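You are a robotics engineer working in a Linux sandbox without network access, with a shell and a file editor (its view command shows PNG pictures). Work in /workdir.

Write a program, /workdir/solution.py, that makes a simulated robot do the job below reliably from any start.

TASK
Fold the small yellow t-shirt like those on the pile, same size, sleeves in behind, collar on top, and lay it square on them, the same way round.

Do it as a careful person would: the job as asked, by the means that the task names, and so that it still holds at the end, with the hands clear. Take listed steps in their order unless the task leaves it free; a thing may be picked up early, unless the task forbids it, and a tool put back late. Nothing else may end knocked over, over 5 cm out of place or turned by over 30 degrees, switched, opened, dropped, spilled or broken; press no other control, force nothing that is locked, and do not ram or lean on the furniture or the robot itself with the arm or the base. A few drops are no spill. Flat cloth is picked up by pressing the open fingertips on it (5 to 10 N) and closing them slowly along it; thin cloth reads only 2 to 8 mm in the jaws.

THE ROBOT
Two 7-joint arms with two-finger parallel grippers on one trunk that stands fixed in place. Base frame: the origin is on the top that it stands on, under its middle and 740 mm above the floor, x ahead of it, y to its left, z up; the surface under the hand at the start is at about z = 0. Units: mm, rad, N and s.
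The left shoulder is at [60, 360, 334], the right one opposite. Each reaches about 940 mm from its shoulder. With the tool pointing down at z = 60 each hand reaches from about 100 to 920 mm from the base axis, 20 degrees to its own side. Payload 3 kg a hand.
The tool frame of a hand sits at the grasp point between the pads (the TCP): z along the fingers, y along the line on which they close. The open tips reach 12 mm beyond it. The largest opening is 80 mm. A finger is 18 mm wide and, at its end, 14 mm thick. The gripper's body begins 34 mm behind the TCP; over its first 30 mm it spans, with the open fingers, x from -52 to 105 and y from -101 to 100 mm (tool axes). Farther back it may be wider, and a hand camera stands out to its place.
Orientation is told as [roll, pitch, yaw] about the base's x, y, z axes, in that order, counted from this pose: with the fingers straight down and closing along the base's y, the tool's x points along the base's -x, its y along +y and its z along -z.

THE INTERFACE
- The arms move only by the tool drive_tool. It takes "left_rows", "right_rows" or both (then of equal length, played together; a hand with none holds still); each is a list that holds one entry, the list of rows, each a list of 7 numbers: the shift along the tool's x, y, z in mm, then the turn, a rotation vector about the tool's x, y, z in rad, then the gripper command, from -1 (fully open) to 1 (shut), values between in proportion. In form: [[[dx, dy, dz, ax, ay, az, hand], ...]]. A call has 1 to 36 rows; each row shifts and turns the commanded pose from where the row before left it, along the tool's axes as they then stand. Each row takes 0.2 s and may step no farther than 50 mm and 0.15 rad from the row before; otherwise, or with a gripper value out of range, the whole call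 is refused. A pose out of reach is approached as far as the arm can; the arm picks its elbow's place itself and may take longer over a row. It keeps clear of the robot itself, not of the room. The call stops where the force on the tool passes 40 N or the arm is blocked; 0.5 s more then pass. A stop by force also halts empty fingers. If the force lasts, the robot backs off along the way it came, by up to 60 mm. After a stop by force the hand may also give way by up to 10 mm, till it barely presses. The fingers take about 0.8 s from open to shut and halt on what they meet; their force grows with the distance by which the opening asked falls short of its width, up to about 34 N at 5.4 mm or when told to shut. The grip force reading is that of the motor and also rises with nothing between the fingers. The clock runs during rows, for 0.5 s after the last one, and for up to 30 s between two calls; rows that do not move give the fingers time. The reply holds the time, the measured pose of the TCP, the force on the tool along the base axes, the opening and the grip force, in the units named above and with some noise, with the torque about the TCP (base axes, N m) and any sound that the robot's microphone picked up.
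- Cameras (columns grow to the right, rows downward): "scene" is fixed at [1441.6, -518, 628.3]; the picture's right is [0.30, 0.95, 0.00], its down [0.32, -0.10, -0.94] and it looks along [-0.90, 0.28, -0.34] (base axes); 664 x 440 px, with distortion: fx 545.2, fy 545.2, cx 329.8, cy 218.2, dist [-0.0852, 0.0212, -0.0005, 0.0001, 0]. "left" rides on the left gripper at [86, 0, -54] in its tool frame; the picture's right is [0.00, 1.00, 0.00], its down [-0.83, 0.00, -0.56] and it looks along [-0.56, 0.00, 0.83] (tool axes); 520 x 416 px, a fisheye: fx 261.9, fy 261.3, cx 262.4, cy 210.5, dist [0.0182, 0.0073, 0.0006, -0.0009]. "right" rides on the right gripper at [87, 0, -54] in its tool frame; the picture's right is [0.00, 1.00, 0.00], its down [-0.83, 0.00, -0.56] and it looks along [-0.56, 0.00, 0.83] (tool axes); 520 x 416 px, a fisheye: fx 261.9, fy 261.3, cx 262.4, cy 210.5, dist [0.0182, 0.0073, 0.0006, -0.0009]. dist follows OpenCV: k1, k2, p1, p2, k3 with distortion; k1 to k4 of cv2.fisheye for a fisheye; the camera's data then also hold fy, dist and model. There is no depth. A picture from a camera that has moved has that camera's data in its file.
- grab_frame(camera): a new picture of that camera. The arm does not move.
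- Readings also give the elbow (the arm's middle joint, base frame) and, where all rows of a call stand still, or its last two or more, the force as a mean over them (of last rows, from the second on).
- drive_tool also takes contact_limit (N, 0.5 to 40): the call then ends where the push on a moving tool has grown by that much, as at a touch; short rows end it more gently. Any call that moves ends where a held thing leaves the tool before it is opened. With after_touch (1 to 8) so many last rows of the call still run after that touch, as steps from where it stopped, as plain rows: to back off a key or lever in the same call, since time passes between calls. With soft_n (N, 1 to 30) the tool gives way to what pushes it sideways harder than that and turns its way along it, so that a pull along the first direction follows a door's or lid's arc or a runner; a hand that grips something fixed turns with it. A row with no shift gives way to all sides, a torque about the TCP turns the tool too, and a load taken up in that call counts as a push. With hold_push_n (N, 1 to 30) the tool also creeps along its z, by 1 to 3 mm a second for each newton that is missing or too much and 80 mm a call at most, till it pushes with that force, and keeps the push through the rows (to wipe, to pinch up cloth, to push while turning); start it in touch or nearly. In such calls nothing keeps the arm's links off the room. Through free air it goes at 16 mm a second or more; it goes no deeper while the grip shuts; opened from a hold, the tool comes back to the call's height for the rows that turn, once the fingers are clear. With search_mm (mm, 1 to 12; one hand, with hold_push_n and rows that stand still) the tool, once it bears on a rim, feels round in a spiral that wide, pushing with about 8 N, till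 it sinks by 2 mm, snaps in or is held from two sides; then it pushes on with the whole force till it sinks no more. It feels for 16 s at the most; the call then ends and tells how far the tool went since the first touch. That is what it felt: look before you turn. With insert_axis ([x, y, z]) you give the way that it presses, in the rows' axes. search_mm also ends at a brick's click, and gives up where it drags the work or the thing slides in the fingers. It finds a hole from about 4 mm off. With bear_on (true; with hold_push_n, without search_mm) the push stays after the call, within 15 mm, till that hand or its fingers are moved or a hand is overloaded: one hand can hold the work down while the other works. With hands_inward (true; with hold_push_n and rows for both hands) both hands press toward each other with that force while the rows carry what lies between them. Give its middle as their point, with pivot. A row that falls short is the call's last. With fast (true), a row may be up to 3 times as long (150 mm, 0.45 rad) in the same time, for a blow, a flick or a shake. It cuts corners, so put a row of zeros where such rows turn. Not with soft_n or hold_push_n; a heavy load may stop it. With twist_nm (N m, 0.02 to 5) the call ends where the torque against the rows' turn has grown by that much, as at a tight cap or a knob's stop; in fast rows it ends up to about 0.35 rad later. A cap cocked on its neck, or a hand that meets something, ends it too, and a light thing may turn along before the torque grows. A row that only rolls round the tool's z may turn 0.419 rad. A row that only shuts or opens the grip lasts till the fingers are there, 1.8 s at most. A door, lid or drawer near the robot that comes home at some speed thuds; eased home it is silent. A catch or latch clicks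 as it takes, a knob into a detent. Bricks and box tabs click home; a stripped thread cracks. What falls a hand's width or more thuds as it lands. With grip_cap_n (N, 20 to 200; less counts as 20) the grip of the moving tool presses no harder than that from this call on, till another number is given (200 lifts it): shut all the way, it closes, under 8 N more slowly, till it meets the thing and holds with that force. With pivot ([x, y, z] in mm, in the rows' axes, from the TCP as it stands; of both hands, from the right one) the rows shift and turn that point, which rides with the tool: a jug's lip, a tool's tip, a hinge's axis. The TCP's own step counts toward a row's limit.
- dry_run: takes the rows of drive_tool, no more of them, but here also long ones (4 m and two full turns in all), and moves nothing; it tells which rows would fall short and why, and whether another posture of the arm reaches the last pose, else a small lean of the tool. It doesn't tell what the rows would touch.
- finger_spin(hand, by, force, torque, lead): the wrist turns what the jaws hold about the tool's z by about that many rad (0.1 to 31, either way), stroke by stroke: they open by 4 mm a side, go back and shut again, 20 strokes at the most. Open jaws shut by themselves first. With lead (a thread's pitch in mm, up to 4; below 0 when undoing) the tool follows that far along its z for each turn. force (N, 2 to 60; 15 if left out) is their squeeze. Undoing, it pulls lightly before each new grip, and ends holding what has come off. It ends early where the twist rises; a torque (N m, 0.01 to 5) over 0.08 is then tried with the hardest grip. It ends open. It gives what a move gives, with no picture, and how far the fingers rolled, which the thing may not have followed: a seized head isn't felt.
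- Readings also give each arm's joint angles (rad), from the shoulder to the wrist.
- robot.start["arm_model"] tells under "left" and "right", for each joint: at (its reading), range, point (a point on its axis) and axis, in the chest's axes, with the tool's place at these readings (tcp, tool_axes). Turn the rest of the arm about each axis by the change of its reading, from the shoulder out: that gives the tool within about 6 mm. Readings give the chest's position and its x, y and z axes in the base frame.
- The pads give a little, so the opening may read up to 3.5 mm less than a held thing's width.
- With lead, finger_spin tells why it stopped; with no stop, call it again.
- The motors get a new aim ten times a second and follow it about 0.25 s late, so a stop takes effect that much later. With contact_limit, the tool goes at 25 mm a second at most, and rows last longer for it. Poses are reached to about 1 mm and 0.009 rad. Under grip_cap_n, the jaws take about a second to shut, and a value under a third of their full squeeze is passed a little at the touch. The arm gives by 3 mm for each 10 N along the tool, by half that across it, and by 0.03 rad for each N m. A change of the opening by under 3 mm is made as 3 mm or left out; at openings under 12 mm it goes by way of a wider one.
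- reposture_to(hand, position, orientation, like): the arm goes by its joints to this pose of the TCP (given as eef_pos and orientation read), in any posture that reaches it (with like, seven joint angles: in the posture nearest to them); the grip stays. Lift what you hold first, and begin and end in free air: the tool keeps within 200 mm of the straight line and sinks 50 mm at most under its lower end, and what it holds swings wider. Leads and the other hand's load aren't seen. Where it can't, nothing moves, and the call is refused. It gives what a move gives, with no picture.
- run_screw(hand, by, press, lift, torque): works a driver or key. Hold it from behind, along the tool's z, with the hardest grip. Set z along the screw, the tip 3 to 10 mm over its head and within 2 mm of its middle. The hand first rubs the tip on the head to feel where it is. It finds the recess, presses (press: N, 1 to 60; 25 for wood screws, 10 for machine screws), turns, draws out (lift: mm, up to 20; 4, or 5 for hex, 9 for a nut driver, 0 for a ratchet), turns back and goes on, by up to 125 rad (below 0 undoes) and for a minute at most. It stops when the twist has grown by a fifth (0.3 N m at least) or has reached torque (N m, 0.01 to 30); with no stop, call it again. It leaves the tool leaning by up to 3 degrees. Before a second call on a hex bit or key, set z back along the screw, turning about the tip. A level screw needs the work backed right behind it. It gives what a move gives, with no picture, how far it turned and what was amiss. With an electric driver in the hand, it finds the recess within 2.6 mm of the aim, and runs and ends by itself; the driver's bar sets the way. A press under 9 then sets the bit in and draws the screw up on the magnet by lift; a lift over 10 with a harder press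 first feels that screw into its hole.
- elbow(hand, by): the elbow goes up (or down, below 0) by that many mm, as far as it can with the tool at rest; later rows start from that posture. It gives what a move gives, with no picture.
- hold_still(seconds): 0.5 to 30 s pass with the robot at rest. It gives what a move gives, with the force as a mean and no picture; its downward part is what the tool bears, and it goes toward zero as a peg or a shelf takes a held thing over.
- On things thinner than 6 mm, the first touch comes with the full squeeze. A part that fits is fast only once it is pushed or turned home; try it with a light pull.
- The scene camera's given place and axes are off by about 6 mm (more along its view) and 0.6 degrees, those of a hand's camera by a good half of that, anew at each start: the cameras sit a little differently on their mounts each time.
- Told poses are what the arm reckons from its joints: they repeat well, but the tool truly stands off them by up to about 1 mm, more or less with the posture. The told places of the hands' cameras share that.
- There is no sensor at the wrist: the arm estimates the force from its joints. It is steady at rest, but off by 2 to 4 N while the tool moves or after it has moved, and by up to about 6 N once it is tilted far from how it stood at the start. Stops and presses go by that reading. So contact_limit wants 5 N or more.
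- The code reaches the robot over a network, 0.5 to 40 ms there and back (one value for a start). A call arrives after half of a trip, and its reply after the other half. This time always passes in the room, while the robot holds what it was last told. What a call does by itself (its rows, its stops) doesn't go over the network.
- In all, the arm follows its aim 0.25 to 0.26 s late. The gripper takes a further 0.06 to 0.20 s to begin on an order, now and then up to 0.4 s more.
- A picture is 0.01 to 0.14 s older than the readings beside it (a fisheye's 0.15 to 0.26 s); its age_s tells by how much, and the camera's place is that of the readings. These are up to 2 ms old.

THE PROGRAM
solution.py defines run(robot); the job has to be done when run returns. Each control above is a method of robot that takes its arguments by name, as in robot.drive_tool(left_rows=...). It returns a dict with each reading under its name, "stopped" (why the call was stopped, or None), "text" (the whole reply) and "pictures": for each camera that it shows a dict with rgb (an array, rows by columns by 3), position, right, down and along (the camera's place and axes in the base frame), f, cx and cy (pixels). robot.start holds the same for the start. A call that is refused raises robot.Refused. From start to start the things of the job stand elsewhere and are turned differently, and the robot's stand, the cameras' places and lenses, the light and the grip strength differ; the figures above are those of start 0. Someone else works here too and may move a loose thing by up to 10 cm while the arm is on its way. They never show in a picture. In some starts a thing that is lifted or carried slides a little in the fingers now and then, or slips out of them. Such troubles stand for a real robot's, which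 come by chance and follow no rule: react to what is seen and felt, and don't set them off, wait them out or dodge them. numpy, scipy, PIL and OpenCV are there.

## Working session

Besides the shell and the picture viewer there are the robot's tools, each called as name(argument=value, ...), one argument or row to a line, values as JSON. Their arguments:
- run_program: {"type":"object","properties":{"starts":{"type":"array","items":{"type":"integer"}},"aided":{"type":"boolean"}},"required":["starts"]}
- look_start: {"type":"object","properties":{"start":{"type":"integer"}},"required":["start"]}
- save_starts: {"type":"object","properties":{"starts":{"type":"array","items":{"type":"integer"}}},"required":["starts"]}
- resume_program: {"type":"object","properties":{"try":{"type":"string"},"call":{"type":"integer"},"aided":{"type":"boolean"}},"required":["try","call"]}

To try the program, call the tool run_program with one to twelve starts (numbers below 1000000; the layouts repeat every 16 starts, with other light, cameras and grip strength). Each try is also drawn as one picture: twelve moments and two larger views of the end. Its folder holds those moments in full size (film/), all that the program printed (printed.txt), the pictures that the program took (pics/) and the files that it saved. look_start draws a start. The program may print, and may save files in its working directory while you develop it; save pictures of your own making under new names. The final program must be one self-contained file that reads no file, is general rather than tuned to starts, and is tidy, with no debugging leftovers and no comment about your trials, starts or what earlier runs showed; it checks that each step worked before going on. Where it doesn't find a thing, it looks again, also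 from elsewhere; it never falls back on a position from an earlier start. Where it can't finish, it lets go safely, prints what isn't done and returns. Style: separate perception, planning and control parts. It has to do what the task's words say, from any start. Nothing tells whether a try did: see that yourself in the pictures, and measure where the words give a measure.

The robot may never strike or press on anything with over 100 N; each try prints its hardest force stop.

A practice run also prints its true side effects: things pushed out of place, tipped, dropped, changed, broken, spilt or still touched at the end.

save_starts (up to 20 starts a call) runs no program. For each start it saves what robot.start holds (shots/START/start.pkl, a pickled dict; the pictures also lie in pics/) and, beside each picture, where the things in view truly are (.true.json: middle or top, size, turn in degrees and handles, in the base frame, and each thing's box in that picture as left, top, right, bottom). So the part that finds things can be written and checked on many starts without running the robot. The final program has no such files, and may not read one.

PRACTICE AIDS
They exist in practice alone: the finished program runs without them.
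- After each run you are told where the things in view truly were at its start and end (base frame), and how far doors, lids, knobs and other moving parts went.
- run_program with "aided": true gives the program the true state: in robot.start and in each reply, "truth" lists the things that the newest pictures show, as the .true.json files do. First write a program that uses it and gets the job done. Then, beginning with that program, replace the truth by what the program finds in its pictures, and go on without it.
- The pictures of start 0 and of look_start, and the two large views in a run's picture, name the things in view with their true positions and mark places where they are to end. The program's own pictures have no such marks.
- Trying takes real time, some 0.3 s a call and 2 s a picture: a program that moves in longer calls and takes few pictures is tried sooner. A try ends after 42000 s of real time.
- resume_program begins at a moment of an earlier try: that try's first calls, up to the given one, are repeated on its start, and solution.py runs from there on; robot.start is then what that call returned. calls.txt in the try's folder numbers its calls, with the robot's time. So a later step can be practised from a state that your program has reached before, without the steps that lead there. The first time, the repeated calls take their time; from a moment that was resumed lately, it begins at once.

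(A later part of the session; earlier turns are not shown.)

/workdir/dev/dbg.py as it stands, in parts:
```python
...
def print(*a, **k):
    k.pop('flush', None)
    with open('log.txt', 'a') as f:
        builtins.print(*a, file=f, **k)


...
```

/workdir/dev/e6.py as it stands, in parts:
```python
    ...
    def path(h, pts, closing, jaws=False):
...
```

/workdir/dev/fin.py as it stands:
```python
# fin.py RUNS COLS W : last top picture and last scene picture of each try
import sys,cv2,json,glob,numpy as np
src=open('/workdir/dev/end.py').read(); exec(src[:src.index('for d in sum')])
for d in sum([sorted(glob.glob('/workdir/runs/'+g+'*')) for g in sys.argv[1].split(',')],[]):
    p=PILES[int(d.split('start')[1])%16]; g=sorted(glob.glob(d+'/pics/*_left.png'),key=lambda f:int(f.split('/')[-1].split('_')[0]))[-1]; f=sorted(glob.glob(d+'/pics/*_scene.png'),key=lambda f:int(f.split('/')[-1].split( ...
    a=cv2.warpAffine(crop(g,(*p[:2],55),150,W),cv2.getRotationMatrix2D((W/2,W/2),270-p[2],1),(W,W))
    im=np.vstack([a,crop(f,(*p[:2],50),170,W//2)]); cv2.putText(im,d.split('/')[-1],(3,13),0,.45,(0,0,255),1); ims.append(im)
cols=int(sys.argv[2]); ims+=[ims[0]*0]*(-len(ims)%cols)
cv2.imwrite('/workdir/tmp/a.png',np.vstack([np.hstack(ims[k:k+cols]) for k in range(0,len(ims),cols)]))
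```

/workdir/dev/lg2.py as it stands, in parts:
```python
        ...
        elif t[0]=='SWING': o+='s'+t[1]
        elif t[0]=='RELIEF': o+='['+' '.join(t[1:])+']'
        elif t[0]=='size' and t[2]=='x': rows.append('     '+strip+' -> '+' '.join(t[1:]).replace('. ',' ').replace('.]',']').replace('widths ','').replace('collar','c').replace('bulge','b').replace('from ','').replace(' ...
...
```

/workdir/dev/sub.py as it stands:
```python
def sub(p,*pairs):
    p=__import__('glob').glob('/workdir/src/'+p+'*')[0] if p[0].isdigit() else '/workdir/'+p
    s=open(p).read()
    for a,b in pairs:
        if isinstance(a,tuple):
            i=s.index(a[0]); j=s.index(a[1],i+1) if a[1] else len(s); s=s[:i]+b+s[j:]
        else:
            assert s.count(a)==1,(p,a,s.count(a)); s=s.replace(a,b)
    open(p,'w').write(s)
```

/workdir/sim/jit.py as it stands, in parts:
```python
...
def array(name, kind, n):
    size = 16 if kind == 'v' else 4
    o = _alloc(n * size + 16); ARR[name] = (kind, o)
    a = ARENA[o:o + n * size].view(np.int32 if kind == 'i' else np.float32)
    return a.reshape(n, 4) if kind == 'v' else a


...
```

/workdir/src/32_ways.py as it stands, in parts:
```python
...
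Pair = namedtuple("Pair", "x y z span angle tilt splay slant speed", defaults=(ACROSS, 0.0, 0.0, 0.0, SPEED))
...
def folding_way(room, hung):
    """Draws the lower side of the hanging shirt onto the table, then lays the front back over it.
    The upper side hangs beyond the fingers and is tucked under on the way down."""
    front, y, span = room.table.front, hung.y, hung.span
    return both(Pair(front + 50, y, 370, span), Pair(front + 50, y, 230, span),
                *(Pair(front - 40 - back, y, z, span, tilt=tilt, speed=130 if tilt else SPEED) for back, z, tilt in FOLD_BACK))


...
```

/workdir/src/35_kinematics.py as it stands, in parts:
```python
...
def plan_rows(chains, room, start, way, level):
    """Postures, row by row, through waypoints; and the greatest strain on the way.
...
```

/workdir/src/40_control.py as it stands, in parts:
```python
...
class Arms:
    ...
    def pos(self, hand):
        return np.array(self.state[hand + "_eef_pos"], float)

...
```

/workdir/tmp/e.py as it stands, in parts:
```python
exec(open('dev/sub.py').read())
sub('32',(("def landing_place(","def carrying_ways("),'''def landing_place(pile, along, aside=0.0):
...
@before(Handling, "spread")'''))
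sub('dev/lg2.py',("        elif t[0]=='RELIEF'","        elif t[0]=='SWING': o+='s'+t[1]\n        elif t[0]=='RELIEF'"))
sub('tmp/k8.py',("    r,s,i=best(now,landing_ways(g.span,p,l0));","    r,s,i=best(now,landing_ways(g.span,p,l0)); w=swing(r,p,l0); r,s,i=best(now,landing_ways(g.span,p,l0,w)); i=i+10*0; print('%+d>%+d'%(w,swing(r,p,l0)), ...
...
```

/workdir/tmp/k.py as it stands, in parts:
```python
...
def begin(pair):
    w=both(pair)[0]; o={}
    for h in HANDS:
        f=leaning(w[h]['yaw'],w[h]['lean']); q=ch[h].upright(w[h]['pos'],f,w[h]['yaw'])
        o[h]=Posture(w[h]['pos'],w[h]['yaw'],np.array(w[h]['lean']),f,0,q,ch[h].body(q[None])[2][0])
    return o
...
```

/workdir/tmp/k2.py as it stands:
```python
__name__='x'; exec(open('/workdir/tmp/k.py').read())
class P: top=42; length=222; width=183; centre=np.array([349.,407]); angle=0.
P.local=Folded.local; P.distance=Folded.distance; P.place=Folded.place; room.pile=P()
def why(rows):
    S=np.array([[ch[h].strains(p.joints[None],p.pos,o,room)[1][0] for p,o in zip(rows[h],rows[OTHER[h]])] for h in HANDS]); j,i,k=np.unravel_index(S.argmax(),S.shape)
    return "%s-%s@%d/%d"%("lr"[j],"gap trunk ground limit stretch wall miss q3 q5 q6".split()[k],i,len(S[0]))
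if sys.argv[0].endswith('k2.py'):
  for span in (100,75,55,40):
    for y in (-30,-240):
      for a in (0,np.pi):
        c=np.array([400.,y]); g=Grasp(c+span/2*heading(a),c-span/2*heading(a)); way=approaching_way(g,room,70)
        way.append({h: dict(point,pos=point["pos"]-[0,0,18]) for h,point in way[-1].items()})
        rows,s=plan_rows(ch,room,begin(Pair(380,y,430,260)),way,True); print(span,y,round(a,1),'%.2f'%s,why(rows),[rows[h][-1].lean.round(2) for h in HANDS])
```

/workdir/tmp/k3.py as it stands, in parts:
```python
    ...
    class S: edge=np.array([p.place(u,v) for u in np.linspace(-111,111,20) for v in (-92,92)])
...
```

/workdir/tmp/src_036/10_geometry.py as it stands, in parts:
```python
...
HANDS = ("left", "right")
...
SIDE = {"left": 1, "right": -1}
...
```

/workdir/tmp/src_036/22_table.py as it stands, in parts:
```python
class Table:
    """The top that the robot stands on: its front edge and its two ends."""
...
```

run_program(
  starts=[79,95,67,72,73,65,76,77,78,70,75,69],
  aided=true,
)

```text
start 79: the program ran to its end; ended at 2023 s after 856 calls; force stops 1, the hardest at 46 N; side effects: none; picture: runs/043_start79/film.png
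truly, at the start (base frame, mm): small yellow t-shirt middle [297.0, 238.0, 22.0], its own corners (two of the hem, then the upper outer ends) [[352.0, 239.0, 3.0], [291.0, 234.0, 2.0], [291.0, 308.0, 1.0], [291.0, 115.0, 2.0]], the middle of its top edge [241.0, 224.0, 2.0], 22% lying open; folded white t-shirt middle [238.0, 542.0, 31.0], turned 98.0 degrees; folded red t-shirt middle [224.0, 543.0, 10.0], turned 95.0 degrees
truly, at the end (base frame, mm): small yellow t-shirt middle [250.0, 546.0, 53.0], its own corners (two of the hem, then the upper outer ends) [[168.0, 494.0, 54.0], [136.0, 597.0, 50.0], [214.0, 511.0, 66.0], [178.0, 544.0, 54.0]], the middle of its top edge [143.0, 538.0, 45.0], 28% lying open; folded white t-shirt middle [238.0, 542.0, 31.0], turned 98.0 degrees; folded red t-shirt middle [224.0, 543.0, 10.0], turned 95.0 degrees
The shirt lies folded on the pile. real 11051

start 95: the program ran to its end; ended at 1616 s after 756 calls; force stops 1, the hardest at 46 N; side effects: none; picture: runs/043_start95/film.png
truly, at the start (base frame, mm): small yellow t-shirt middle [297.0, 238.0, 22.0], its own corners (two of the hem, then the upper outer ends) [[352.0, 239.0, 3.0], [291.0, 234.0, 2.0], [291.0, 308.0, 1.0], [291.0, 115.0, 2.0]], the middle of its top edge [241.0, 224.0, 2.0], 22% lying open; folded white t-shirt middle [238.0, 542.0, 31.0], turned 98.0 degrees; folded red t-shirt middle [224.0, 543.0, 10.0], turned 95.0 degrees
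truly, at the end (base frame, mm): small yellow t-shirt middle [262.0, 539.0, 54.0], its own corners (two of the hem, then the upper outer ends) [[213.0, 425.0, 3.0], [174.0, 579.0, 51.0], [209.0, 526.0, 51.0], [189.0, 528.0, 45.0]], the middle of its top edge [155.0, 531.0, 43.0], 28% lying open; folded white t-shirt middle [238.0, 542.0, 31.0], turned 98.0 degrees; folded red t-shirt middle [224.0, 543.0, 10.0], turned 95.0 degrees
Not done: the shirt is on the pile, but its size is off. real 9720

start 67: the program ran to its end; ended at 1608 s after 717 calls; force stops 0; side effects: none; picture: runs/043_start67/film.png
truly, at the start (base frame, mm): small yellow t-shirt middle [318.0, -200.0, 22.0], its own corners (two of the hem, then the upper outer ends) [[361.0, -164.0, 3.0], [315.0, -206.0, 2.0], [271.0, -148.0, 1.0], [389.0, -300.0, 2.0]], the middle of its top edge [282.0, -245.0, 2.0], 22% lying open
truly, at the end (base frame, mm): small yellow t-shirt middle [271.0, 126.0, 54.0], its own corners (two of the hem, then the upper outer ends) [[230.0, 44.0, 44.0], [185.0, 116.0, 44.0], [252.0, 66.0, 68.0], [229.0, 119.0, 48.0]], the middle of its top edge [169.0, 84.0, 44.0], 28% lying open; folded white t-shirt middle [261.0, 118.0, 31.0], turned 115.0 degrees; folded red t-shirt middle [249.0, 122.0, 10.0], turned 113.0 degrees
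The shirt lies folded on the pile. real 9230

start 72: the program ran to its end; ended at 1112 s after 498 calls; force stops 0; side effects: none; picture: runs/043_start72/film.png
truly, at the start (base frame, mm): small yellow t-shirt middle [351.0, -195.0, 22.0], its own corners (two of the hem, then the upper outer ends) [[405.0, -182.0, 3.0], [346.0, -200.0, 2.0], [331.0, -128.0, 1.0], [372.0, -316.0, 2.0]], the middle of its top edge [300.0, -220.0, 2.0], 22% lying open
truly, at the end (base frame, mm): small yellow t-shirt middle [269.0, 95.0, 53.0], its own corners (two of the hem, then the upper outer ends) [[209.0, -8.0, 44.0], [204.0, 84.0, 51.0], [228.0, 79.0, 54.0], [210.0, 106.0, 66.0]], the middle of its top edge [181.0, 34.0, 43.0], 28% lying open; folded white t-shirt middle [258.0, 98.0, 31.0], turned 123.0 degrees; folded red t-shirt middle [246.0, 103.0, 10.0], turned 121.0 degrees
The shirt lies folded on the pile. real 7049

start 73: the program ran to its end; ended at 427 s after 196 calls; force stops 0; side effects: none; picture: runs/043_start73/film.png
truly, at the start (base frame, mm): small yellow t-shirt middle [344.0, 44.0, 22.0], its own corners (two of the hem, then the upper outer ends) [[397.0, 63.0, 3.0], [340.0, 39.0, 2.0], [318.0, 109.0, 1.0], [377.0, -74.0, 2.0]], the middle of its top edge [295.0, 14.0, 2.0], 22% lying open; folded white t-shirt middle [316.0, 295.0, 31.0], turned 64.0 degrees; folded red t-shirt middle [312.0, 302.0, 10.0], turned 62.0 degrees
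truly, at the end (base frame, mm): small yellow t-shirt middle [321.0, 285.0, 53.0], its own corners (two of the hem, then the upper outer ends) [[218.0, 287.0, 48.0], [257.0, 325.0, 44.0], [243.0, 276.0, 63.0], [274.0, 289.0, 53.0]], the middle of its top edge [211.0, 327.0, 43.0], 29% lying open; folded white t-shirt middle [316.0, 295.0, 31.0], turned 64.0 degrees; folded red t-shirt middle [312.0, 302.0, 10.0], turned 62.0 degrees
The shirt lies folded on the pile. real 3278

start 65: the program ran to its end; ended at 668 s after 294 calls; force stops 0; side effects: none; picture: runs/043_start65/film.png
truly, at the start (base frame, mm): small yellow t-shirt middle [283.0, 193.0, 22.0], its own corners (two of the hem, then the upper outer ends) [[338.0, 201.0, 3.0], [278.0, 189.0, 2.0], [269.0, 262.0, 1.0], [293.0, 70.0, 2.0]], the middle of its top edge [229.0, 173.0, 2.0], 22% lying open; folded white t-shirt middle [324.0, 456.0, 31.0], turned 86.0 degrees; folded red t-shirt middle [314.0, 468.0, 10.0], turned 83.0 degrees
truly, at the end (base frame, mm): small yellow t-shirt middle [341.0, 456.0, 54.0], its own corners (two of the hem, then the upper outer ends) [[254.0, 448.0, 49.0], [276.0, 472.0, 48.0], [296.0, 397.0, 60.0], [322.0, 508.0, 53.0]], the middle of its top edge [225.0, 453.0, 50.0], 27% lying open; folded white t-shirt middle [324.0, 456.0, 31.0], turned 86.0 degrees; folded red t-shirt middle [314.0, 468.0, 10.0], turned 83.0 degrees
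The shirt lies folded on the pile. real 4731

start 76: the program ran to its end; ended at 433 s after 195 calls; force stops 0; side effects: none; picture: runs/043_start76/film.png
truly, at the start (base frame, mm): small yellow t-shirt middle [258.0, 17.0, 22.0], its own corners (two of the hem, then the upper outer ends) [[305.0, 46.0, 3.0], [255.0, 11.0, 2.0], [218.0, 74.0, 1.0], [316.0, -92.0, 2.0]], the middle of its top edge [217.0, -24.0, 2.0], 22% lying open; folded white t-shirt middle [304.0, 263.0, 31.0], turned 90.0 degrees; folded red t-shirt middle [294.0, 272.0, 10.0], turned 87.0 degrees
truly, at the end (base frame, mm): small yellow t-shirt middle [318.0, 262.0, 54.0], its own corners (two of the hem, then the upper outer ends) [[221.0, 213.0, 43.0], [259.0, 279.0, 44.0], [269.0, 212.0, 65.0], [268.0, 280.0, 51.0]], the middle of its top edge [209.0, 279.0, 43.0], 28% lying open; folded white t-shirt middle [299.0, 262.0, 31.0], turned 84.0 degrees; folded red t-shirt middle [290.0, 276.0, 10.0], turned 81.0 degrees
The shirt lies folded on the pile. real 3328

start 77: the program ran to its end; ended at 302 s after 147 calls; force stops 1, the hardest at 53 N; side effects: none; picture: runs/043_start77/film.png
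truly, at the start (base frame, mm): small yellow t-shirt middle [274.0, 73.0, 22.0], its own corners (two of the hem, then the upper outer ends) [[327.0, 89.0, 3.0], [269.0, 68.0, 2.0], [250.0, 139.0, 1.0], [301.0, -47.0, 2.0]], the middle of its top edge [223.0, 45.0, 2.0], 22% lying open; folded white t-shirt middle [333.0, 419.0, 31.0], turned 66.0 degrees; folded red t-shirt middle [328.0, 425.0, 10.0], turned 64.0 degrees
truly, at the end (base frame, mm): small yellow t-shirt middle [349.0, 411.0, 53.0], its own corners (two of the hem, then the upper outer ends) [[227.0, 417.0, 51.0], [275.0, 469.0, 48.0], [302.0, 396.0, 54.0], [314.0, 467.0, 64.0]], the middle of its top edge [257.0, 459.0, 44.0], 28% lying open; folded white t-shirt middle [333.0, 419.0, 31.0], turned 66.0 degrees; folded red t-shirt middle [328.0, 425.0, 10.0], turned 64.0 degrees
The shirt lies folded on the pile. real 2491

start 78: the program ran to its end; ended at 516 s after 224 calls; force stops 0; side effects: none; picture: runs/043_start78/film.png
truly, at the start (base frame, mm): small yellow t-shirt middle [279.0, -28.0, 22.0], its own corners (two of the hem, then the upper outer ends) [[335.0, -25.0, 3.0], [273.0, -32.0, 2.0], [272.0, 42.0, 1.0], [278.0, -151.0, 2.0]], the middle of its top edge [224.0, -44.0, 2.0], 22% lying open; folded white t-shirt middle [313.0, 217.0, 31.0], turned 83.0 degrees; folded red t-shirt middle [303.0, 232.0, 10.0], turned 81.0 degrees
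truly, at the end (base frame, mm): small yellow t-shirt middle [330.0, 217.0, 55.0], its own corners (two of the hem, then the upper outer ends) [[248.0, 176.0, 46.0], [259.0, 274.0, 50.0], [277.0, 188.0, 62.0], [286.0, 204.0, 48.0]], the middle of its top edge [225.0, 222.0, 44.0], 27% lying open; folded white t-shirt middle [313.0, 217.0, 31.0], turned 83.0 degrees; folded red t-shirt middle [303.0, 232.0, 10.0], turned 81.0 degrees
The shirt lies folded on the pile. real 3790

start 70: the program ran to its end; ended at 1037 s after 463 calls; force stops 0; side effects: none; picture: runs/043_start70/film.png
truly, at the start (base frame, mm): small yellow t-shirt middle [280.0, 208.0, 22.0], its own corners (two of the hem, then the upper outer ends) [[330.0, 232.0, 3.0], [276.0, 202.0, 2.0], [247.0, 270.0, 1.0], [326.0, 94.0, 2.0]], the middle of its top edge [235.0, 172.0, 2.0], 22% lying open; folded white t-shirt middle [299.0, 480.0, 31.0], turned 85.0 degrees; folded red t-shirt middle [290.0, 494.0, 10.0], turned 82.0 degrees
truly, at the end (base frame, mm): small yellow t-shirt middle [322.0, 476.0, 53.0], its own corners (two of the hem, then the upper outer ends) [[218.0, 460.0, 44.0], [258.0, 497.0, 62.0], [259.0, 477.0, 59.0], [270.0, 519.0, 67.0]], the middle of its top edge [216.0, 469.0, 44.0], 28% lying open; folded white t-shirt middle [299.0, 480.0, 31.0], turned 85.0 degrees; folded red t-shirt middle [290.0, 494.0, 10.0], turned 82.0 degrees
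The shirt lies folded on the pile. real 6446

start 75: the program ran to its end; ended at 629 s after 299 calls; force stops 0; side effects: none; picture: runs/043_start75/film.png
truly, at the start (base frame, mm): small yellow t-shirt middle [302.0, 200.0, 22.0], its own corners (two of the hem, then the upper outer ends) [[342.0, 238.0, 3.0], [300.0, 193.0, 2.0], [251.0, 248.0, 1.0], [381.0, 105.0, 2.0]], the middle of its top edge [270.0, 152.0, 2.0], 22% lying open; folded white t-shirt middle [349.0, 407.0, 31.0], turned 86.0 degrees; folded red t-shirt middle [339.0, 420.0, 10.0], turned 83.0 degrees
truly, at the end (base frame, mm): small yellow t-shirt middle [363.0, 391.0, 54.0], its own corners (two of the hem, then the upper outer ends) [[265.0, 362.0, 43.0], [271.0, 441.0, 54.0], [303.0, 371.0, 57.0], [308.0, 430.0, 64.0]], the middle of its top edge [254.0, 403.0, 47.0], 27% lying open; folded white t-shirt middle [349.0, 407.0, 31.0], turned 86.0 degrees; folded red t-shirt middle [339.0, 420.0, 10.0], turned 83.0 degrees
The shirt lies folded on the pile. real 4608

start 69: the program ran to its end; ended at 330 s after 153 calls; force stops 0; side effects: none; picture: runs/043_start69/film.png
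truly, at the start (base frame, mm): small yellow t-shirt middle [286.0, -69.0, 22.0], its own corners (two of the hem, then the upper outer ends) [[341.0, -64.0, 3.0], [280.0, -73.0, 2.0], [276.0, 1.0, 1.0], [288.0, -192.0, 2.0]], the middle of its top edge [231.0, -86.0, 2.0], 22% lying open; folded white t-shirt middle [259.0, 178.0, 31.0], turned 71.0 degrees; folded red t-shirt middle [253.0, 187.0, 10.0], turned 69.0 degrees
truly, at the end (base frame, mm): small yellow t-shirt middle [277.0, 179.0, 53.0], its own corners (two of the hem, then the upper outer ends) [[184.0, 178.0, 49.0], [210.0, 237.0, 49.0], [209.0, 149.0, 63.0], [246.0, 222.0, 47.0]], the middle of its top edge [169.0, 216.0, 43.0], 28% lying open; folded white t-shirt middle [259.0, 178.0, 31.0], turned 71.0 degrees; folded red t-shirt middle [253.0, 187.0, 10.0], turned 69.0 degrees
The shirt lies folded on the pile. real 2369
```

```bash
cd /workdir; python3 - <<'EOF'
exec(open('dev/sub.py').read())
sub('dev/lg2.py',("o+='['+' '.join(t[1:])+']'","o+='['+t[1].split('@')[0]+t[2]+']'"))
EOF
python3 dev/lg2.py 043 | sed 's/ -> /->/; s/ x /x/; s/ top / /; s/ turn / t/; s/ b / b/; s/ c / c/g; s/, / /g'; python3 dev/fin.py 043 6 260
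```

```text
043:65 ttTSHSTSZ(print 0.65) Us-1[40/40w195][32/32w196](collar 0.77) ttSSZ(width 0.50) Us-1[42/42w175][30/31w177](collar 0.50) 
     438 172 [164 160 162 166 170] c-1 p [-34 2]->225x196 [194 197 192 187 177 169] .890 b5 c17 t0.7 [-109 -106][116 91] N [-98 6] 74
     440 178 [168 168 172 172 174] c-1 p [-41 -6]->226x177 [168 172 176 176 176 172] .940 b1 c-11 t1.5 [-107 -86][119 93] N [-99 -10] 73
043:67 ttttttttt<a move fell short>ttt<a move fell short>tttTSHStTStttSSZ(length 0.63) Us16[54/47w198][42/37w203][40/34w204][40/33w204](size 0.77) ttTStttSSZ(tapers 1.09) Us16[56/51w191][46/39w200][42/36w201][42/37w202](flat 0.84) 
     452 178 [166 164 170 174 174] c-8 p [-42 -5]->222x204 [203 204 197 186 179 177] .872 b10 c8 t1.9 [-108 -102][112 103] N [-96 3] 75
     450 191 [160 172 180 182 186] c-7 p [-41 -0]->224x202 [180 200 203 191 182 178] .870 b11 c8 t-1.0 [-111 -97][113 106] N [-98 8] 79
043:69 tHStSZ(sticks 0.78) Us5[44/41w181][28/29w184](edges 0.42) 
     436 183 [164 166 168 176 178] c-4 p [-38 -5]->227x184 [184 184 182 180 175 175] .937 b1 c-5 t-3.1 [-110 -83][120 104] N [-97 7] 71
043:70 ttSttHSStSTSZ(width 0.88) Us-7[42/39w217][32/31w218](size 1.30) t<slip>ttSSSTSZ(print 1.13) tSSZ(width 0.94) Us-3[40/40w199][32/31w204](size 0.76) 
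     422 185 [174 172 178 178 178] c1 p [-33 -8]->228x218 [212 217 211 199 189 187] .865 b12 c-7 t0.5 [-114 -117][115 102] N [-105 -15] 73
     429 180 [172 176 178 180 176] c-11 p [-36 -18]->225x204 [203 201 203 193 185 181] .888 b5 c-14 t-0.5 [ -97 -107][129 98] N [-82 -19] 73
043:72 tttTStSSSSZ(collar 0.87) U<a move fell short><stopped in row 1 (right hand):>(front 9.00) tTStttTStTStttHSSSZ(collar 0.67) Us12[36/39w190][30/30w192](edges 0.70) 
     438 165 [156 156 158 158 156] c-10 p [-34 -8]->223x192 [193 193 191 185 176 175] .911 b3 c3 t1.9 [-114 -110][110 83] N [-99 -12] 72
043:73 ttHSTSH<a move fell short>tSZ(tapers 0.34) Us-1[44/43w187][30/33w188](flat 0.36) 
     435 170 [158 160 164 162 164] c-5 p [-56 -7]->230x188 [188 188 188 185 179 176] .932 b1 c-7 t0.4 [-117 -101][114 87] N [-108 -17] 75
043:75 ttttTSSSZ(sticks 0.49) Us-1[42/46w186][26/34w190](edges 0.81) t<the arms cannot follow the way>ttSZ(width 0.50) Us-1[42/45w184][28/32w189](edges 0.75) 
     430 164 [152 154 154 160 162] c0 p [-30 -4]->218x190 [186 190 186 178 168 164] .890 b6 c8 t1.0 [-102 -113][117 79] N [-91 -4] 76
     433 164 [156 152 156 156 156] c0 p [-34 -2]->223x189 [185 187 189 181 173 167] .892 b5 c4 t-1.3 [-105 -111][118 79] N [-94 -11] 74
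043:76 ttTSttZ(collar 1.33) tZ(sticks 0.48) Us3[34/42w189][20/33w191](collar 0.50) 
     443 181 [170 168 170 174 176] c1 p [-41 -6]->220x191 [191 191 191 189 180 177] .916 b2 c11 t0.9 [-103 -96][119 97] N [-95 16] 75
043:77 ttSHSZ(width 0.63) Us-6[38/37w195][28/31w200](size 0.55) 
     433 180 [174 172 176 172 170] c-2 p [-36 -9]->219x200 [198 201 199 191 180 174] .894 b4 c5 t-2.5 [-103 -99][121 101] N [-86 6] 73
043:78 tttSTSSSTSSZ(collar 0.87) Us4[38/46w189][22/33w191](square 0.54) 
     429 182 [164 168 168 176 176] c-13 p [-38 -4]->221x191 [183 192 188 181 176 173] .892 b7 c-3 t-0.9 [-103 -92][119 99] N [-88 -6] 75
043:79 ttSHSTSSHSZ(collar 0.87) Us4[46/41w205][26/32w209](edges 0.97) t<slip>tttttSTSSTSZ<miss>Z(width 1.32) tSStSHSHSTStSZ(tapers 2.09) tSSZ(tapers 1.67) tSST<a move fell short>Z(tapers 1.60) tZ(print 1.79) tZ(print 1.75) tSSTSZ(width 0.75) Us2[36/41w204][34/31w207](size 0.76) 
     441 188 [168 164 176 178 180] c13 p [-38 -10]->230x209 [210 211 206 198 188 180] .885 b5 c4 t4.1 [-112 -118][126 93] N [-95 -8] 74
     434 182 [168 168 176 180 178] c7 p [-36 -11]->228x207 [205 204 198 191 180 178] .875 b7 c9 t1.8 [-111 -106][120 101] N [-95 9] 73
043:95 ttStSZ(collar 0.87) Us-6[40/43w219][24/30w216](edges 1.18) tttSZ(width 0.50) Us-7[40/41w201][28/33w200](edges 0.91) tttHStHSSSSZ(sticks 0.32) Us-6[40/45w206][26/31w199](edges 1.18) tttSZ(width 0.32) Us-6[42/46w208][26/33w203](edges 1.19) ttttSZ(width 0.76) Us-7[42/46w218][28/36w216](size 1.26) 
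     442 174 [170 164 166 166 168] c-13 p [-36 -7]->215x216 [206 211 213 204 187 177] .833 b7 c-5 t2.4 [ -94 -122][124 92] N [-73 -22] 72
     430 178 [162 166 172 174 174] c0 p [-32 -9]->215x200 [196 201 196 191 181 173] .882 b4 c16 t5.3 [ -95 -115][123 84] N [-82 -9] 75
     435 176 [170 166 170 168 166] c0 p [-34 -10]->217x199 [186 199 196 190 179 174] .873 b5 c14 t6.2 [ -96 -122][120 78] N [-85 -16] 73
     428 175 [164 166 168 168 168] c-2 p [-30 -9]->225x203 [198 205 199 192 176 170] .865 b5 c10 t6.3 [-102 -122][125 82] N [-87 -16] 75
     432 183 [170 172 176 182 178] c-4 p [-30 -12]->216x216 [206 214 214 202 186 178] .856 b6 c2 t-1.0 [ -94 -117][122 99] N [-84 1] 78
```

View /workdir/tmp/a.png

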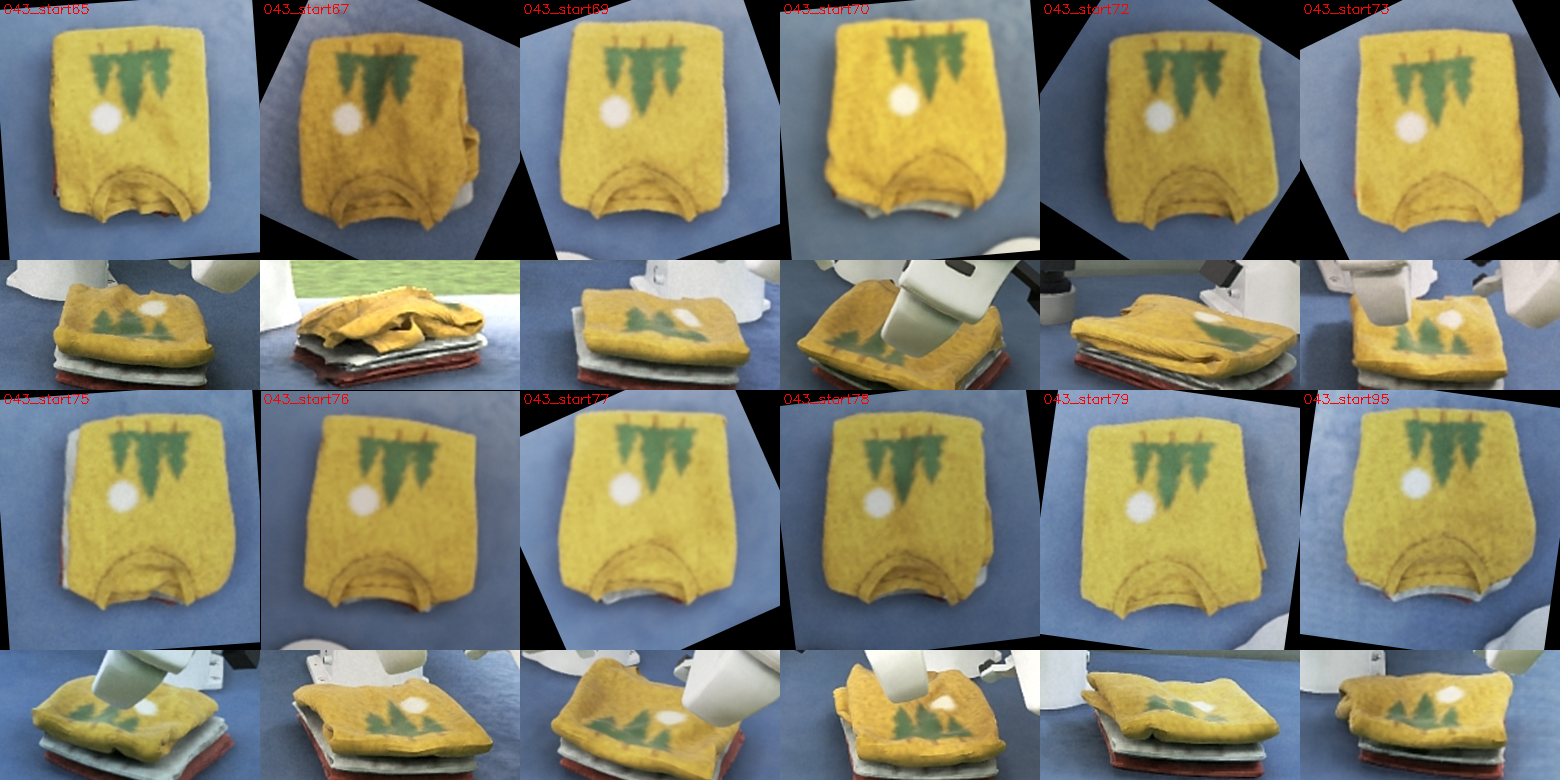

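```bash
cd /workdir && for s in 67 72 73 79; do grep -B2 -A1 "!! short" runs/043_start$s/log.txt | grep -v "^--\|truth" | sed "s/\.0,/,/g; s/\.0\]/]/g; s/, approached as far as the arm can//; s/(1 is at the shoulder)//g" | cut -c1-210; done; grep -A9 "  U span" runs/043_start72/log.txt | head -10 | tail -4 | cut -c1-250; grep -B3 "cannot follow" runs/043_start75/log.txt | cut -c1-150; grep "pile \|nip\|let go" runs/043_start76/log.txt | sed 's/F\[[^]]*\]//g; s/t=.*real=[0-9]*//' | cut -c1-75 | head -19
```

```text
  spread tips 4.4 taut None span 344 angle 148 score 234
   !! short #132 {'left': ([171, -192, 42], [171, -194, 106], [1.3, 0.4, 0, 2.1, 0.2, 0.7, 0.6]), 'right': ([463, -375, 42], [463, -376, 90], [0.4, 0.1, -0.4, 2.7, 0.2, 0.4, -2.8])}
       ["left hand out of reach: row 15 (row 15: the arm would meet the robot's body; short by 16.0 mm and 0.035 rad)", "left joints allow a turn about the tool's z of: [5.061, -1.571]", "right joints allow a t
  spread tips 4.9 taut None span 357 angle 135 score 150
   !! short #166 {'left': ([173, -200, 42], [173, -199, 111], [1.3, 0.4, 0.1, 2.2, -0.1, 0.4, 0.7]), 'right': ([427, -450, 42], [428, -450, 102], [0.1, 0.1, -0.3, 2.7, 0.2, 0.5, -2.8])}
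       ["left hand out of reach: row 14 (row 14: the arm would meet the robot's body; short by 8.0 mm and 0.017 rad)", "left joints allow a turn about the tool's z of: [4.887, -1.92]", "right joints allow a tur
   ~ plan 1.02  r limit 3/49 [ 343. -250.   79.] [ 1.2  0.1 -0.5  3.   1.2 -0.1 -0.4]
   ~ plan 1.38  r limit 45/59 [ 415. -168.  291.] [ 1.8 -1.7 -1.2  2.7  1.7 -0.7 -3.5]
   !! short #160 {'left': ([527, -100, 289], [452, -235, 176], [0.6, 1, 0.5, 1, 0.2, 1.5, -2.3]), 'right': ([484, -185, 289], [357, -232, 168], [2.8, 0.8, -1.8, 3, 1.5, 0.4, -0.4])}
       ['right hand out of reach: row 9 (row 9: joint 4 at its end ; short by 8.0 mm and 0.017 rad)', "left joints allow a turn about the tool's z of: [1.396, -4.538]", "right joints allow a turn about the tool
  spread hem 2.9 taut 236 span 212 angle 191 score 759
   !! short #92 {'left': ([165, -230, 42], [162, -229, 147], [1.3, 0.4, 0.1, 2.2, 0.1, 0.5, 1.5]), 'right': ([373, -189, 42], [372, -189, 137], [1.7, -0.1, -1.2, 2.6, 0, 0.8, -2.9])}
       ['left hand out of reach: row 21 (row 21: the arm would meet the other arm; short by 6.0 mm and 0.087 rad)', "left joints allow a turn about the tool's z of: [0, -0.524]", "right joints allow a turn abou
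  spread top 2.0 taut None span 169 angle 8 score 466
   !! short #645 {'left': ([308, 204, 42], [308, 204, 66], [0.7, 0.3, -0.3, 2.6, 0.5, 1.1, -3.1]), 'right': ([141, 180, 42], [140, 180, 70], [1, 0.5, 0.3, 2.2, 0.2, 0.6, 1])}
       ["right hand out of reach: row 22 (row 22: the arm would meet the robot's body; short by 5.0 mm and 0.0 rad)", "left joints allow a turn about the tool's z of: [0.524, -5.411]", "right joints allow a tur
   ~ plan 1.38  r limit 45/59 [ 415. -168.  291.] [ 1.8 -1.7 -1.2  2.7  1.7 -0.7 -3.5]
   ~ plan 1.02  r limit 3/52 [ 343. -250.   79.] [ 1.2  0.1 -0.5  3.   1.2 -0.1 -0.4]
   ~ plan 1.02  r limit 3/49 [ 343. -250.   79.] [ 1.2  0.1 -0.5  3.   1.2 -0.1 -0.4]
   ~ plan 1.38  r limit 45/59 [ 415. -168.  291.] [ 1.8 -1.7 -1.2  2.7  1.7 -0.7 -3.5]
  spread tips 1.4 taut None span 145 angle 56 score -293
   truth [[252, 354, 47], [269, 414, 50], [302, 374, 55], [318, 438, 68]] neck [258, 409, 45] open 0.27 top 76.0
   ~ plan 1.45 level l gap 9/13 [355. 464. 125.] [-0.2  0.1 -0.3  2.6  0.3  1.1 -2.9]
Letting go because the arms cannot follow the way safely
   nip #12  l: [342, 43, 19]  w7.5 r: [308, -70, 23]  w3.0
   let go #16  l: [140, 13, 30]  w6.8 r: [141, -99, 30]  w2.8
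   nip #24  l: [257, 78, 16]  w4.5 r: [445, -94, 18]  w3.0
   let go #31  l: [185, 118, 25]  w2.8 r: [184, -202, 23]  w3.0
   nip #40  l: [483, -170, 17]  w3.8 r: [275, -223, 17]  w4.5
   let go #42  l: [141, 68, 25]  w3.8 r: [141, -152, 23]  w4.5
   nip #51  l: [472, -153, 17]  w4.0 r: [145, -150, 18]  w4.5
   let go #55  l: [189, 118, 24]  w3.5 r: [189, -207, 26]  w4.0
   nip #63  l: [186, -201, 19]  w5.5 r: [477, -161, 15]  w6.2
   let go #67  l: [192, 106, 30]  w5.0 r: [191, -190, 29]  w4.2
   nip #76  l: [173, -211, 18]  w6.0 r: [470, -179, 16]  w3.0
   let go #81  l: [186, 119, 24]  w3.2 r: [188, -207, 23]  w3.0
   nip #90  l: [478, 96, 15]  w5.0 r: [382, -246, 16]  w3.2
   let go #92  l: [474, 113, 27]  w3.2 r: [473, -256, 27]  w3.2
   pile [302. 259.] -4.8 222.0 184.0 42 true (304, 263, 90)
   nip #110  l: [331, 110, 16]  w4.0 r: [316, -272, 19]  w6.2
   let go #113  l: [209, -149, 51]  w4.0 r: [209, -520, 50]  w5.5
   nip #123  l: [342, -134, 15]  w4.0 r: [351, -510, 17]  w3.5
   let go #125  l: [474, 114, 28]  w4.0 r: [474, -262, 28]  w3.5
```

```bash
cd /workdir && cat dev/v2.py; python3 dev/v2.py 043_start67 0.55 9 1 27
```

```text
import sys,glob,os,cv2,numpy as np
# usage: v2.py RUNDIRGLOB scale cols [first last]
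fs=sum([sorted(glob.glob(d+'/v[0-9]*.png')) for g in sys.argv[1].split(',') for d in sorted(glob.glob(('/workdir/tmp/fake/' if g[0]=='f' else '/workdir/runs/')+g+'*'))],[])
sc=float(sys.argv[2]); cols=int(sys.argv[3]); lo,hi=(int(sys.argv[4]),int(sys.argv[5])) if len(sys.argv)>5 else (0,99); W=int(os.environ.get('W',280)); ims=[]
for f in fs:
    if not lo<=int(os.path.basename(f)[1:3])<=hi: continue
    im=cv2.imread(f); b,g,r=np.moveaxis(im.astype(float),2,0); m=((g-b)/(g+b+8)>.22)&(r>g); m[285:]=0
    c=int(np.clip(np.percentile(np.nonzero(m)[1],[1,99]).mean() if m.any() else 400,W//2,im.shape[1]-W//2))
    im=cv2.resize(im[65:290,c-W//2:c+W//2],None,fx=sc,fy=sc,interpolation=cv2.INTER_CUBIC if sc>1 else cv2.INTER_AREA)
    cv2.putText(im,f.split('/')[-2].replace('_start',':')+' '+os.path.basename(f)[1:-4],(3,13),0,.45,(0,0,255),1); ims.append(im)
ims+=[ims[0]*0]*(-len(ims)%cols)
cv2.imwrite('/workdir/tmp/a.png',np.vstack([np.hstack(ims[k:k+cols]) for k in range(0,len(ims),cols)]))
```

View /workdir/tmp/a.png

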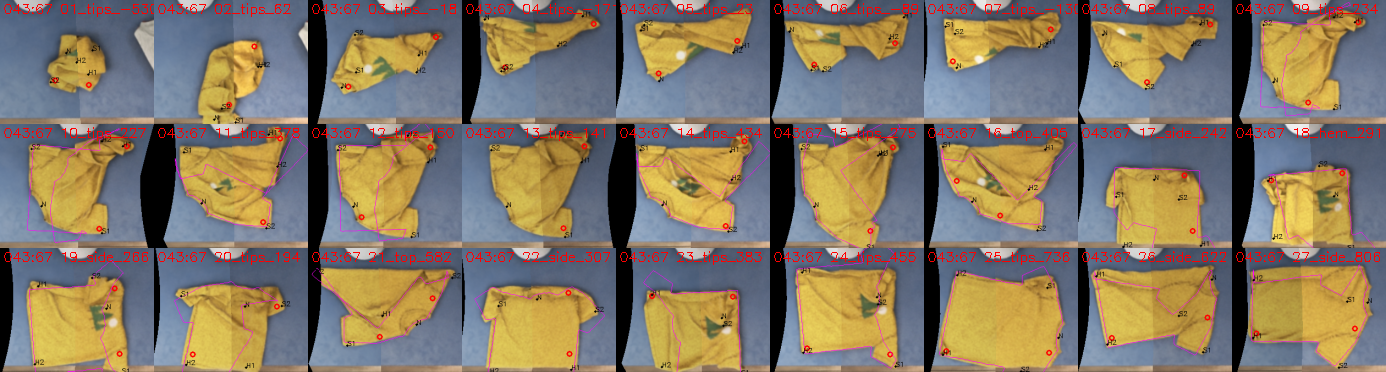

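```bash
cd /workdir && python3 - <<'EOF'
import glob,cv2,numpy as np,os
fs=sorted(glob.glob('/workdir/runs/043_start79/v[0-9]*.png')); ims=[]
for i,f0 in enumerate(fs):
  if '_Z' in f0:
    c=[]
    for f in fs[i:i+2]:
        im=cv2.resize(cv2.imread(f)[65:275,300:580],None,fx=.62,fy=.62,interpolation=cv2.INTER_AREA); cv2.putText(im,os.path.basename(f)[1:-4],(3,13),0,.45,(0,0,255),1); c.append(im)
    ims.append(np.vstack(c))
cv2.imwrite('/workdir/tmp/a.png',np.hstack(ims))
EOF
grep -A5 "  Z " runs/043_start79/log.txt | grep "  Z\|nip\|let go\|plan" | sed 's/F\[[^]]*\]//g; s/#.*real=[0-9]*//' | cut -c1-70 | tr -s ' ' | tr '\n' ' ' | sed 's/ Z /\nZ /g'
```

```text
Z taut 379 span 379 angle 82 score 458  nip l: [422, 196, 16] w3.4 r: [373, -180, 16] w4.2  let go l: [423, 170, 28] w3.2 r: [425, -210, 28] w4.0 
Z taut 372 span 372 angle 93 score 584  nip l: [312, 207, 16] w2.4 r: [331, -164, 17] w5.3  nip l: [312, 207, 16] w2.4 
Z taut 369 span 360 angle 93 score 674  nip l: [316, 200, 17] w2.6 r: [335, -160, 16] w5.4  nip l: [317, 200, 17] w3.0  let go l: [425, 165, 27] w2.9 r: [424, -205, 28] w5.1 
Z taut 370 span 370 angle 93 score 562  nip l: [315, 198, 17] w4.8 r: [337, -169, 16] w5.6  let go l: [424, 164, 27] w3.0 r: [425, -205, 27] w4.6 
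Z taut 376 span 376 angle 91 score 606  nip l: [348, 207, 17] w3.2 r: [350, -169, 16] w4.3  let go l: [424, 168, 28] w3.0 r: [424, -208, 28] w4.2 
Z taut 371 span 371 angle 91 score 643  nip l: [312, 196, 18] w4.0 r: [318, -175, 17] w4.8  let go l: [424, 166, 28] w3.8 r: [424, -206, 27] w3.4 
Z taut 369 span 361 angle 101 score 548  nip l: [305, 211, 18] w3.7 r: [375, -143, 16] w3.8  let go l: [425, 165, 28] w3.4 r: [424, -206, 27] w3.8 
Z taut 378 span 378 angle 90 score 560  nip l: [289, 191, 17] w3.4 r: [289, -185, 17] w5.0  let go l: [424, 170, 28] w3.4 r: [424, -210, 27] w3.2 
Z taut 377 span 377 angle 94 score 638  nip l: [281, 181, 17] w3.5 r: [306, -194, 17] w3.0  let go l: [424, 168, 28] w3.5 r: [425, -209, 27] w3.0 
```

View /workdir/tmp/a.png

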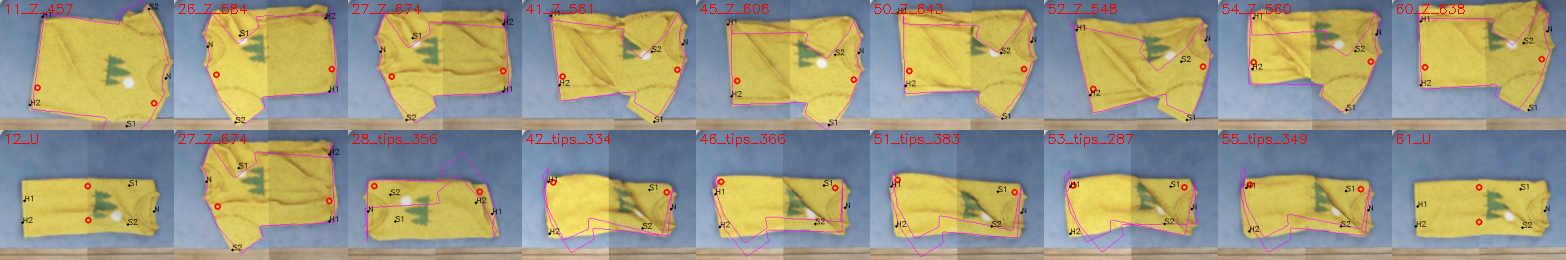

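```bash
cd /workdir && cat > tmp/k11.py <<'EOF'
exec(open('/workdir/tmp/k3.py').read())
p=room.pile; p.centre=np.array([300.,600])
for front,y in ((512,-20),(512,-90),(512,-160),(512,-235),(466,-20)):
    room.table=Table(front,-900,800); hung=Pair(front-85,y,400,372)
    rows,s=plan_rows(ch,room,begin(hung),folding_way(room,hung),False); j=np.argmin([q.pos[0] for q in rows['left']])
    print(front,y,'%.1f'%s,*[[round(SIDE[h]*rows[h][i].lean[0],1) for i in (j-2,j,j+2,j+4,-1)]+[round(rows[h][j].lean[1],1)] for h in HANDS])
EOF
python3 tmp/k11.py | sed 's/np.float64//g; s/[()]//g'; cat > tmp/r2.py <<'EOF'
import sys,glob,re,numpy as np,collections
num=lambda s:[float(x) for x in re.findall(r'-?\d+\.?\d*',re.sub(r'np.float\d+','',s))]
G=collections.defaultdict(list)
for d in sum([sorted(glob.glob('/workdir/runs/'+g+'*')) for g in sys.argv[1].split(',')],[]):
    for l in open(d+'/log.txt'):
        if l.startswith('  Z'): new=1
        if 'STRIP' in l and 'inf' not in l and new:
            new=0; S=num(l[l.index('}'):]); v=eval(l[l.index('{'):l.index('}')+1])
            if max(v.values())<1.3: G[(d.split('/')[-1][:3],'near' if S[10]<370 else 'right' if S[11]<-190 else 'mid',S[12]>0)].append(S)
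for k in sorted(G): print(k,len(G[k]),np.round(np.mean(G[k],0)).astype(int))
EOF
python3 tmp/r2.py 038,043
```

```text
512 -20 0.6 [0.2, 0.3, 0.4, 0.4, 0.6, 0.3] [0.3, 0.4, 0.4, 0.4, 0.6, 0.4]
512 -90 0.6 [0.1, 0.2, 0.3, 0.3, 0.6, 0.2] [0.5, 0.7, 0.7, 0.6, 0.6, 0.0]
512 -160 0.7 [0.0, 0.0, 0.2, 0.3, 0.6, 0.0] [0.5, 0.7, 0.7, 0.6, 0.6, 0.0]
512 -235 0.6 [0.0, 0.0, 0.2, 0.3, 0.6, 0.0] [0.5, 0.7, 0.7, 0.6, 0.6, 0.1]
466 -20 0.6 [0.3, 0.4, 0.4, 0.5, 0.6, 0.5] [0.4, 0.5, 0.6, 0.5, 0.6, 0.5]
('038', 'mid', False) 4 [ 432  177  164  164  168  172  173   -8  -37   -6  396 -133  -91]
('038', 'mid', True) 5 [436 173 162 158 161 163 164  -4 -33  -1 397 -66  90]
('038', 'near', False) 1 [439 197 170 168 174 186 192   3 -47  -6 337 -22 -90]
('038', 'near', True) 2 [432 174 164 161 162 164 164  -3 -28  -2 345 -34  91]
('038', 'right', True) 6 [ 449  180  173  169  170  168  167   -7  -38   -5  389 -245   90]
('043', 'mid', False) 5 [437 179 165 166 168 172 174  -4 -43  -6 393 -90 -91]
('043', 'mid', True) 4 [434 170 162 160 162 164 164  -1 -34  -3 394 -32  90]
('043', 'near', False) 2 [438 185 168 166 176 179 179  10 -37 -10 341  -9 -90]
('043', 'near', True) 8 [431 180 170 169 173 174 173  -5 -34  -8 345 -31  90]
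('043', 'right', False) 3 [ 443  184  163  169  175  177  179   -9  -38   -1  391 -225  -92]
('043', 'right', True) 1 [ 438  165  156  156  158  158  156  -10  -34   -8  394 -255   89]
```

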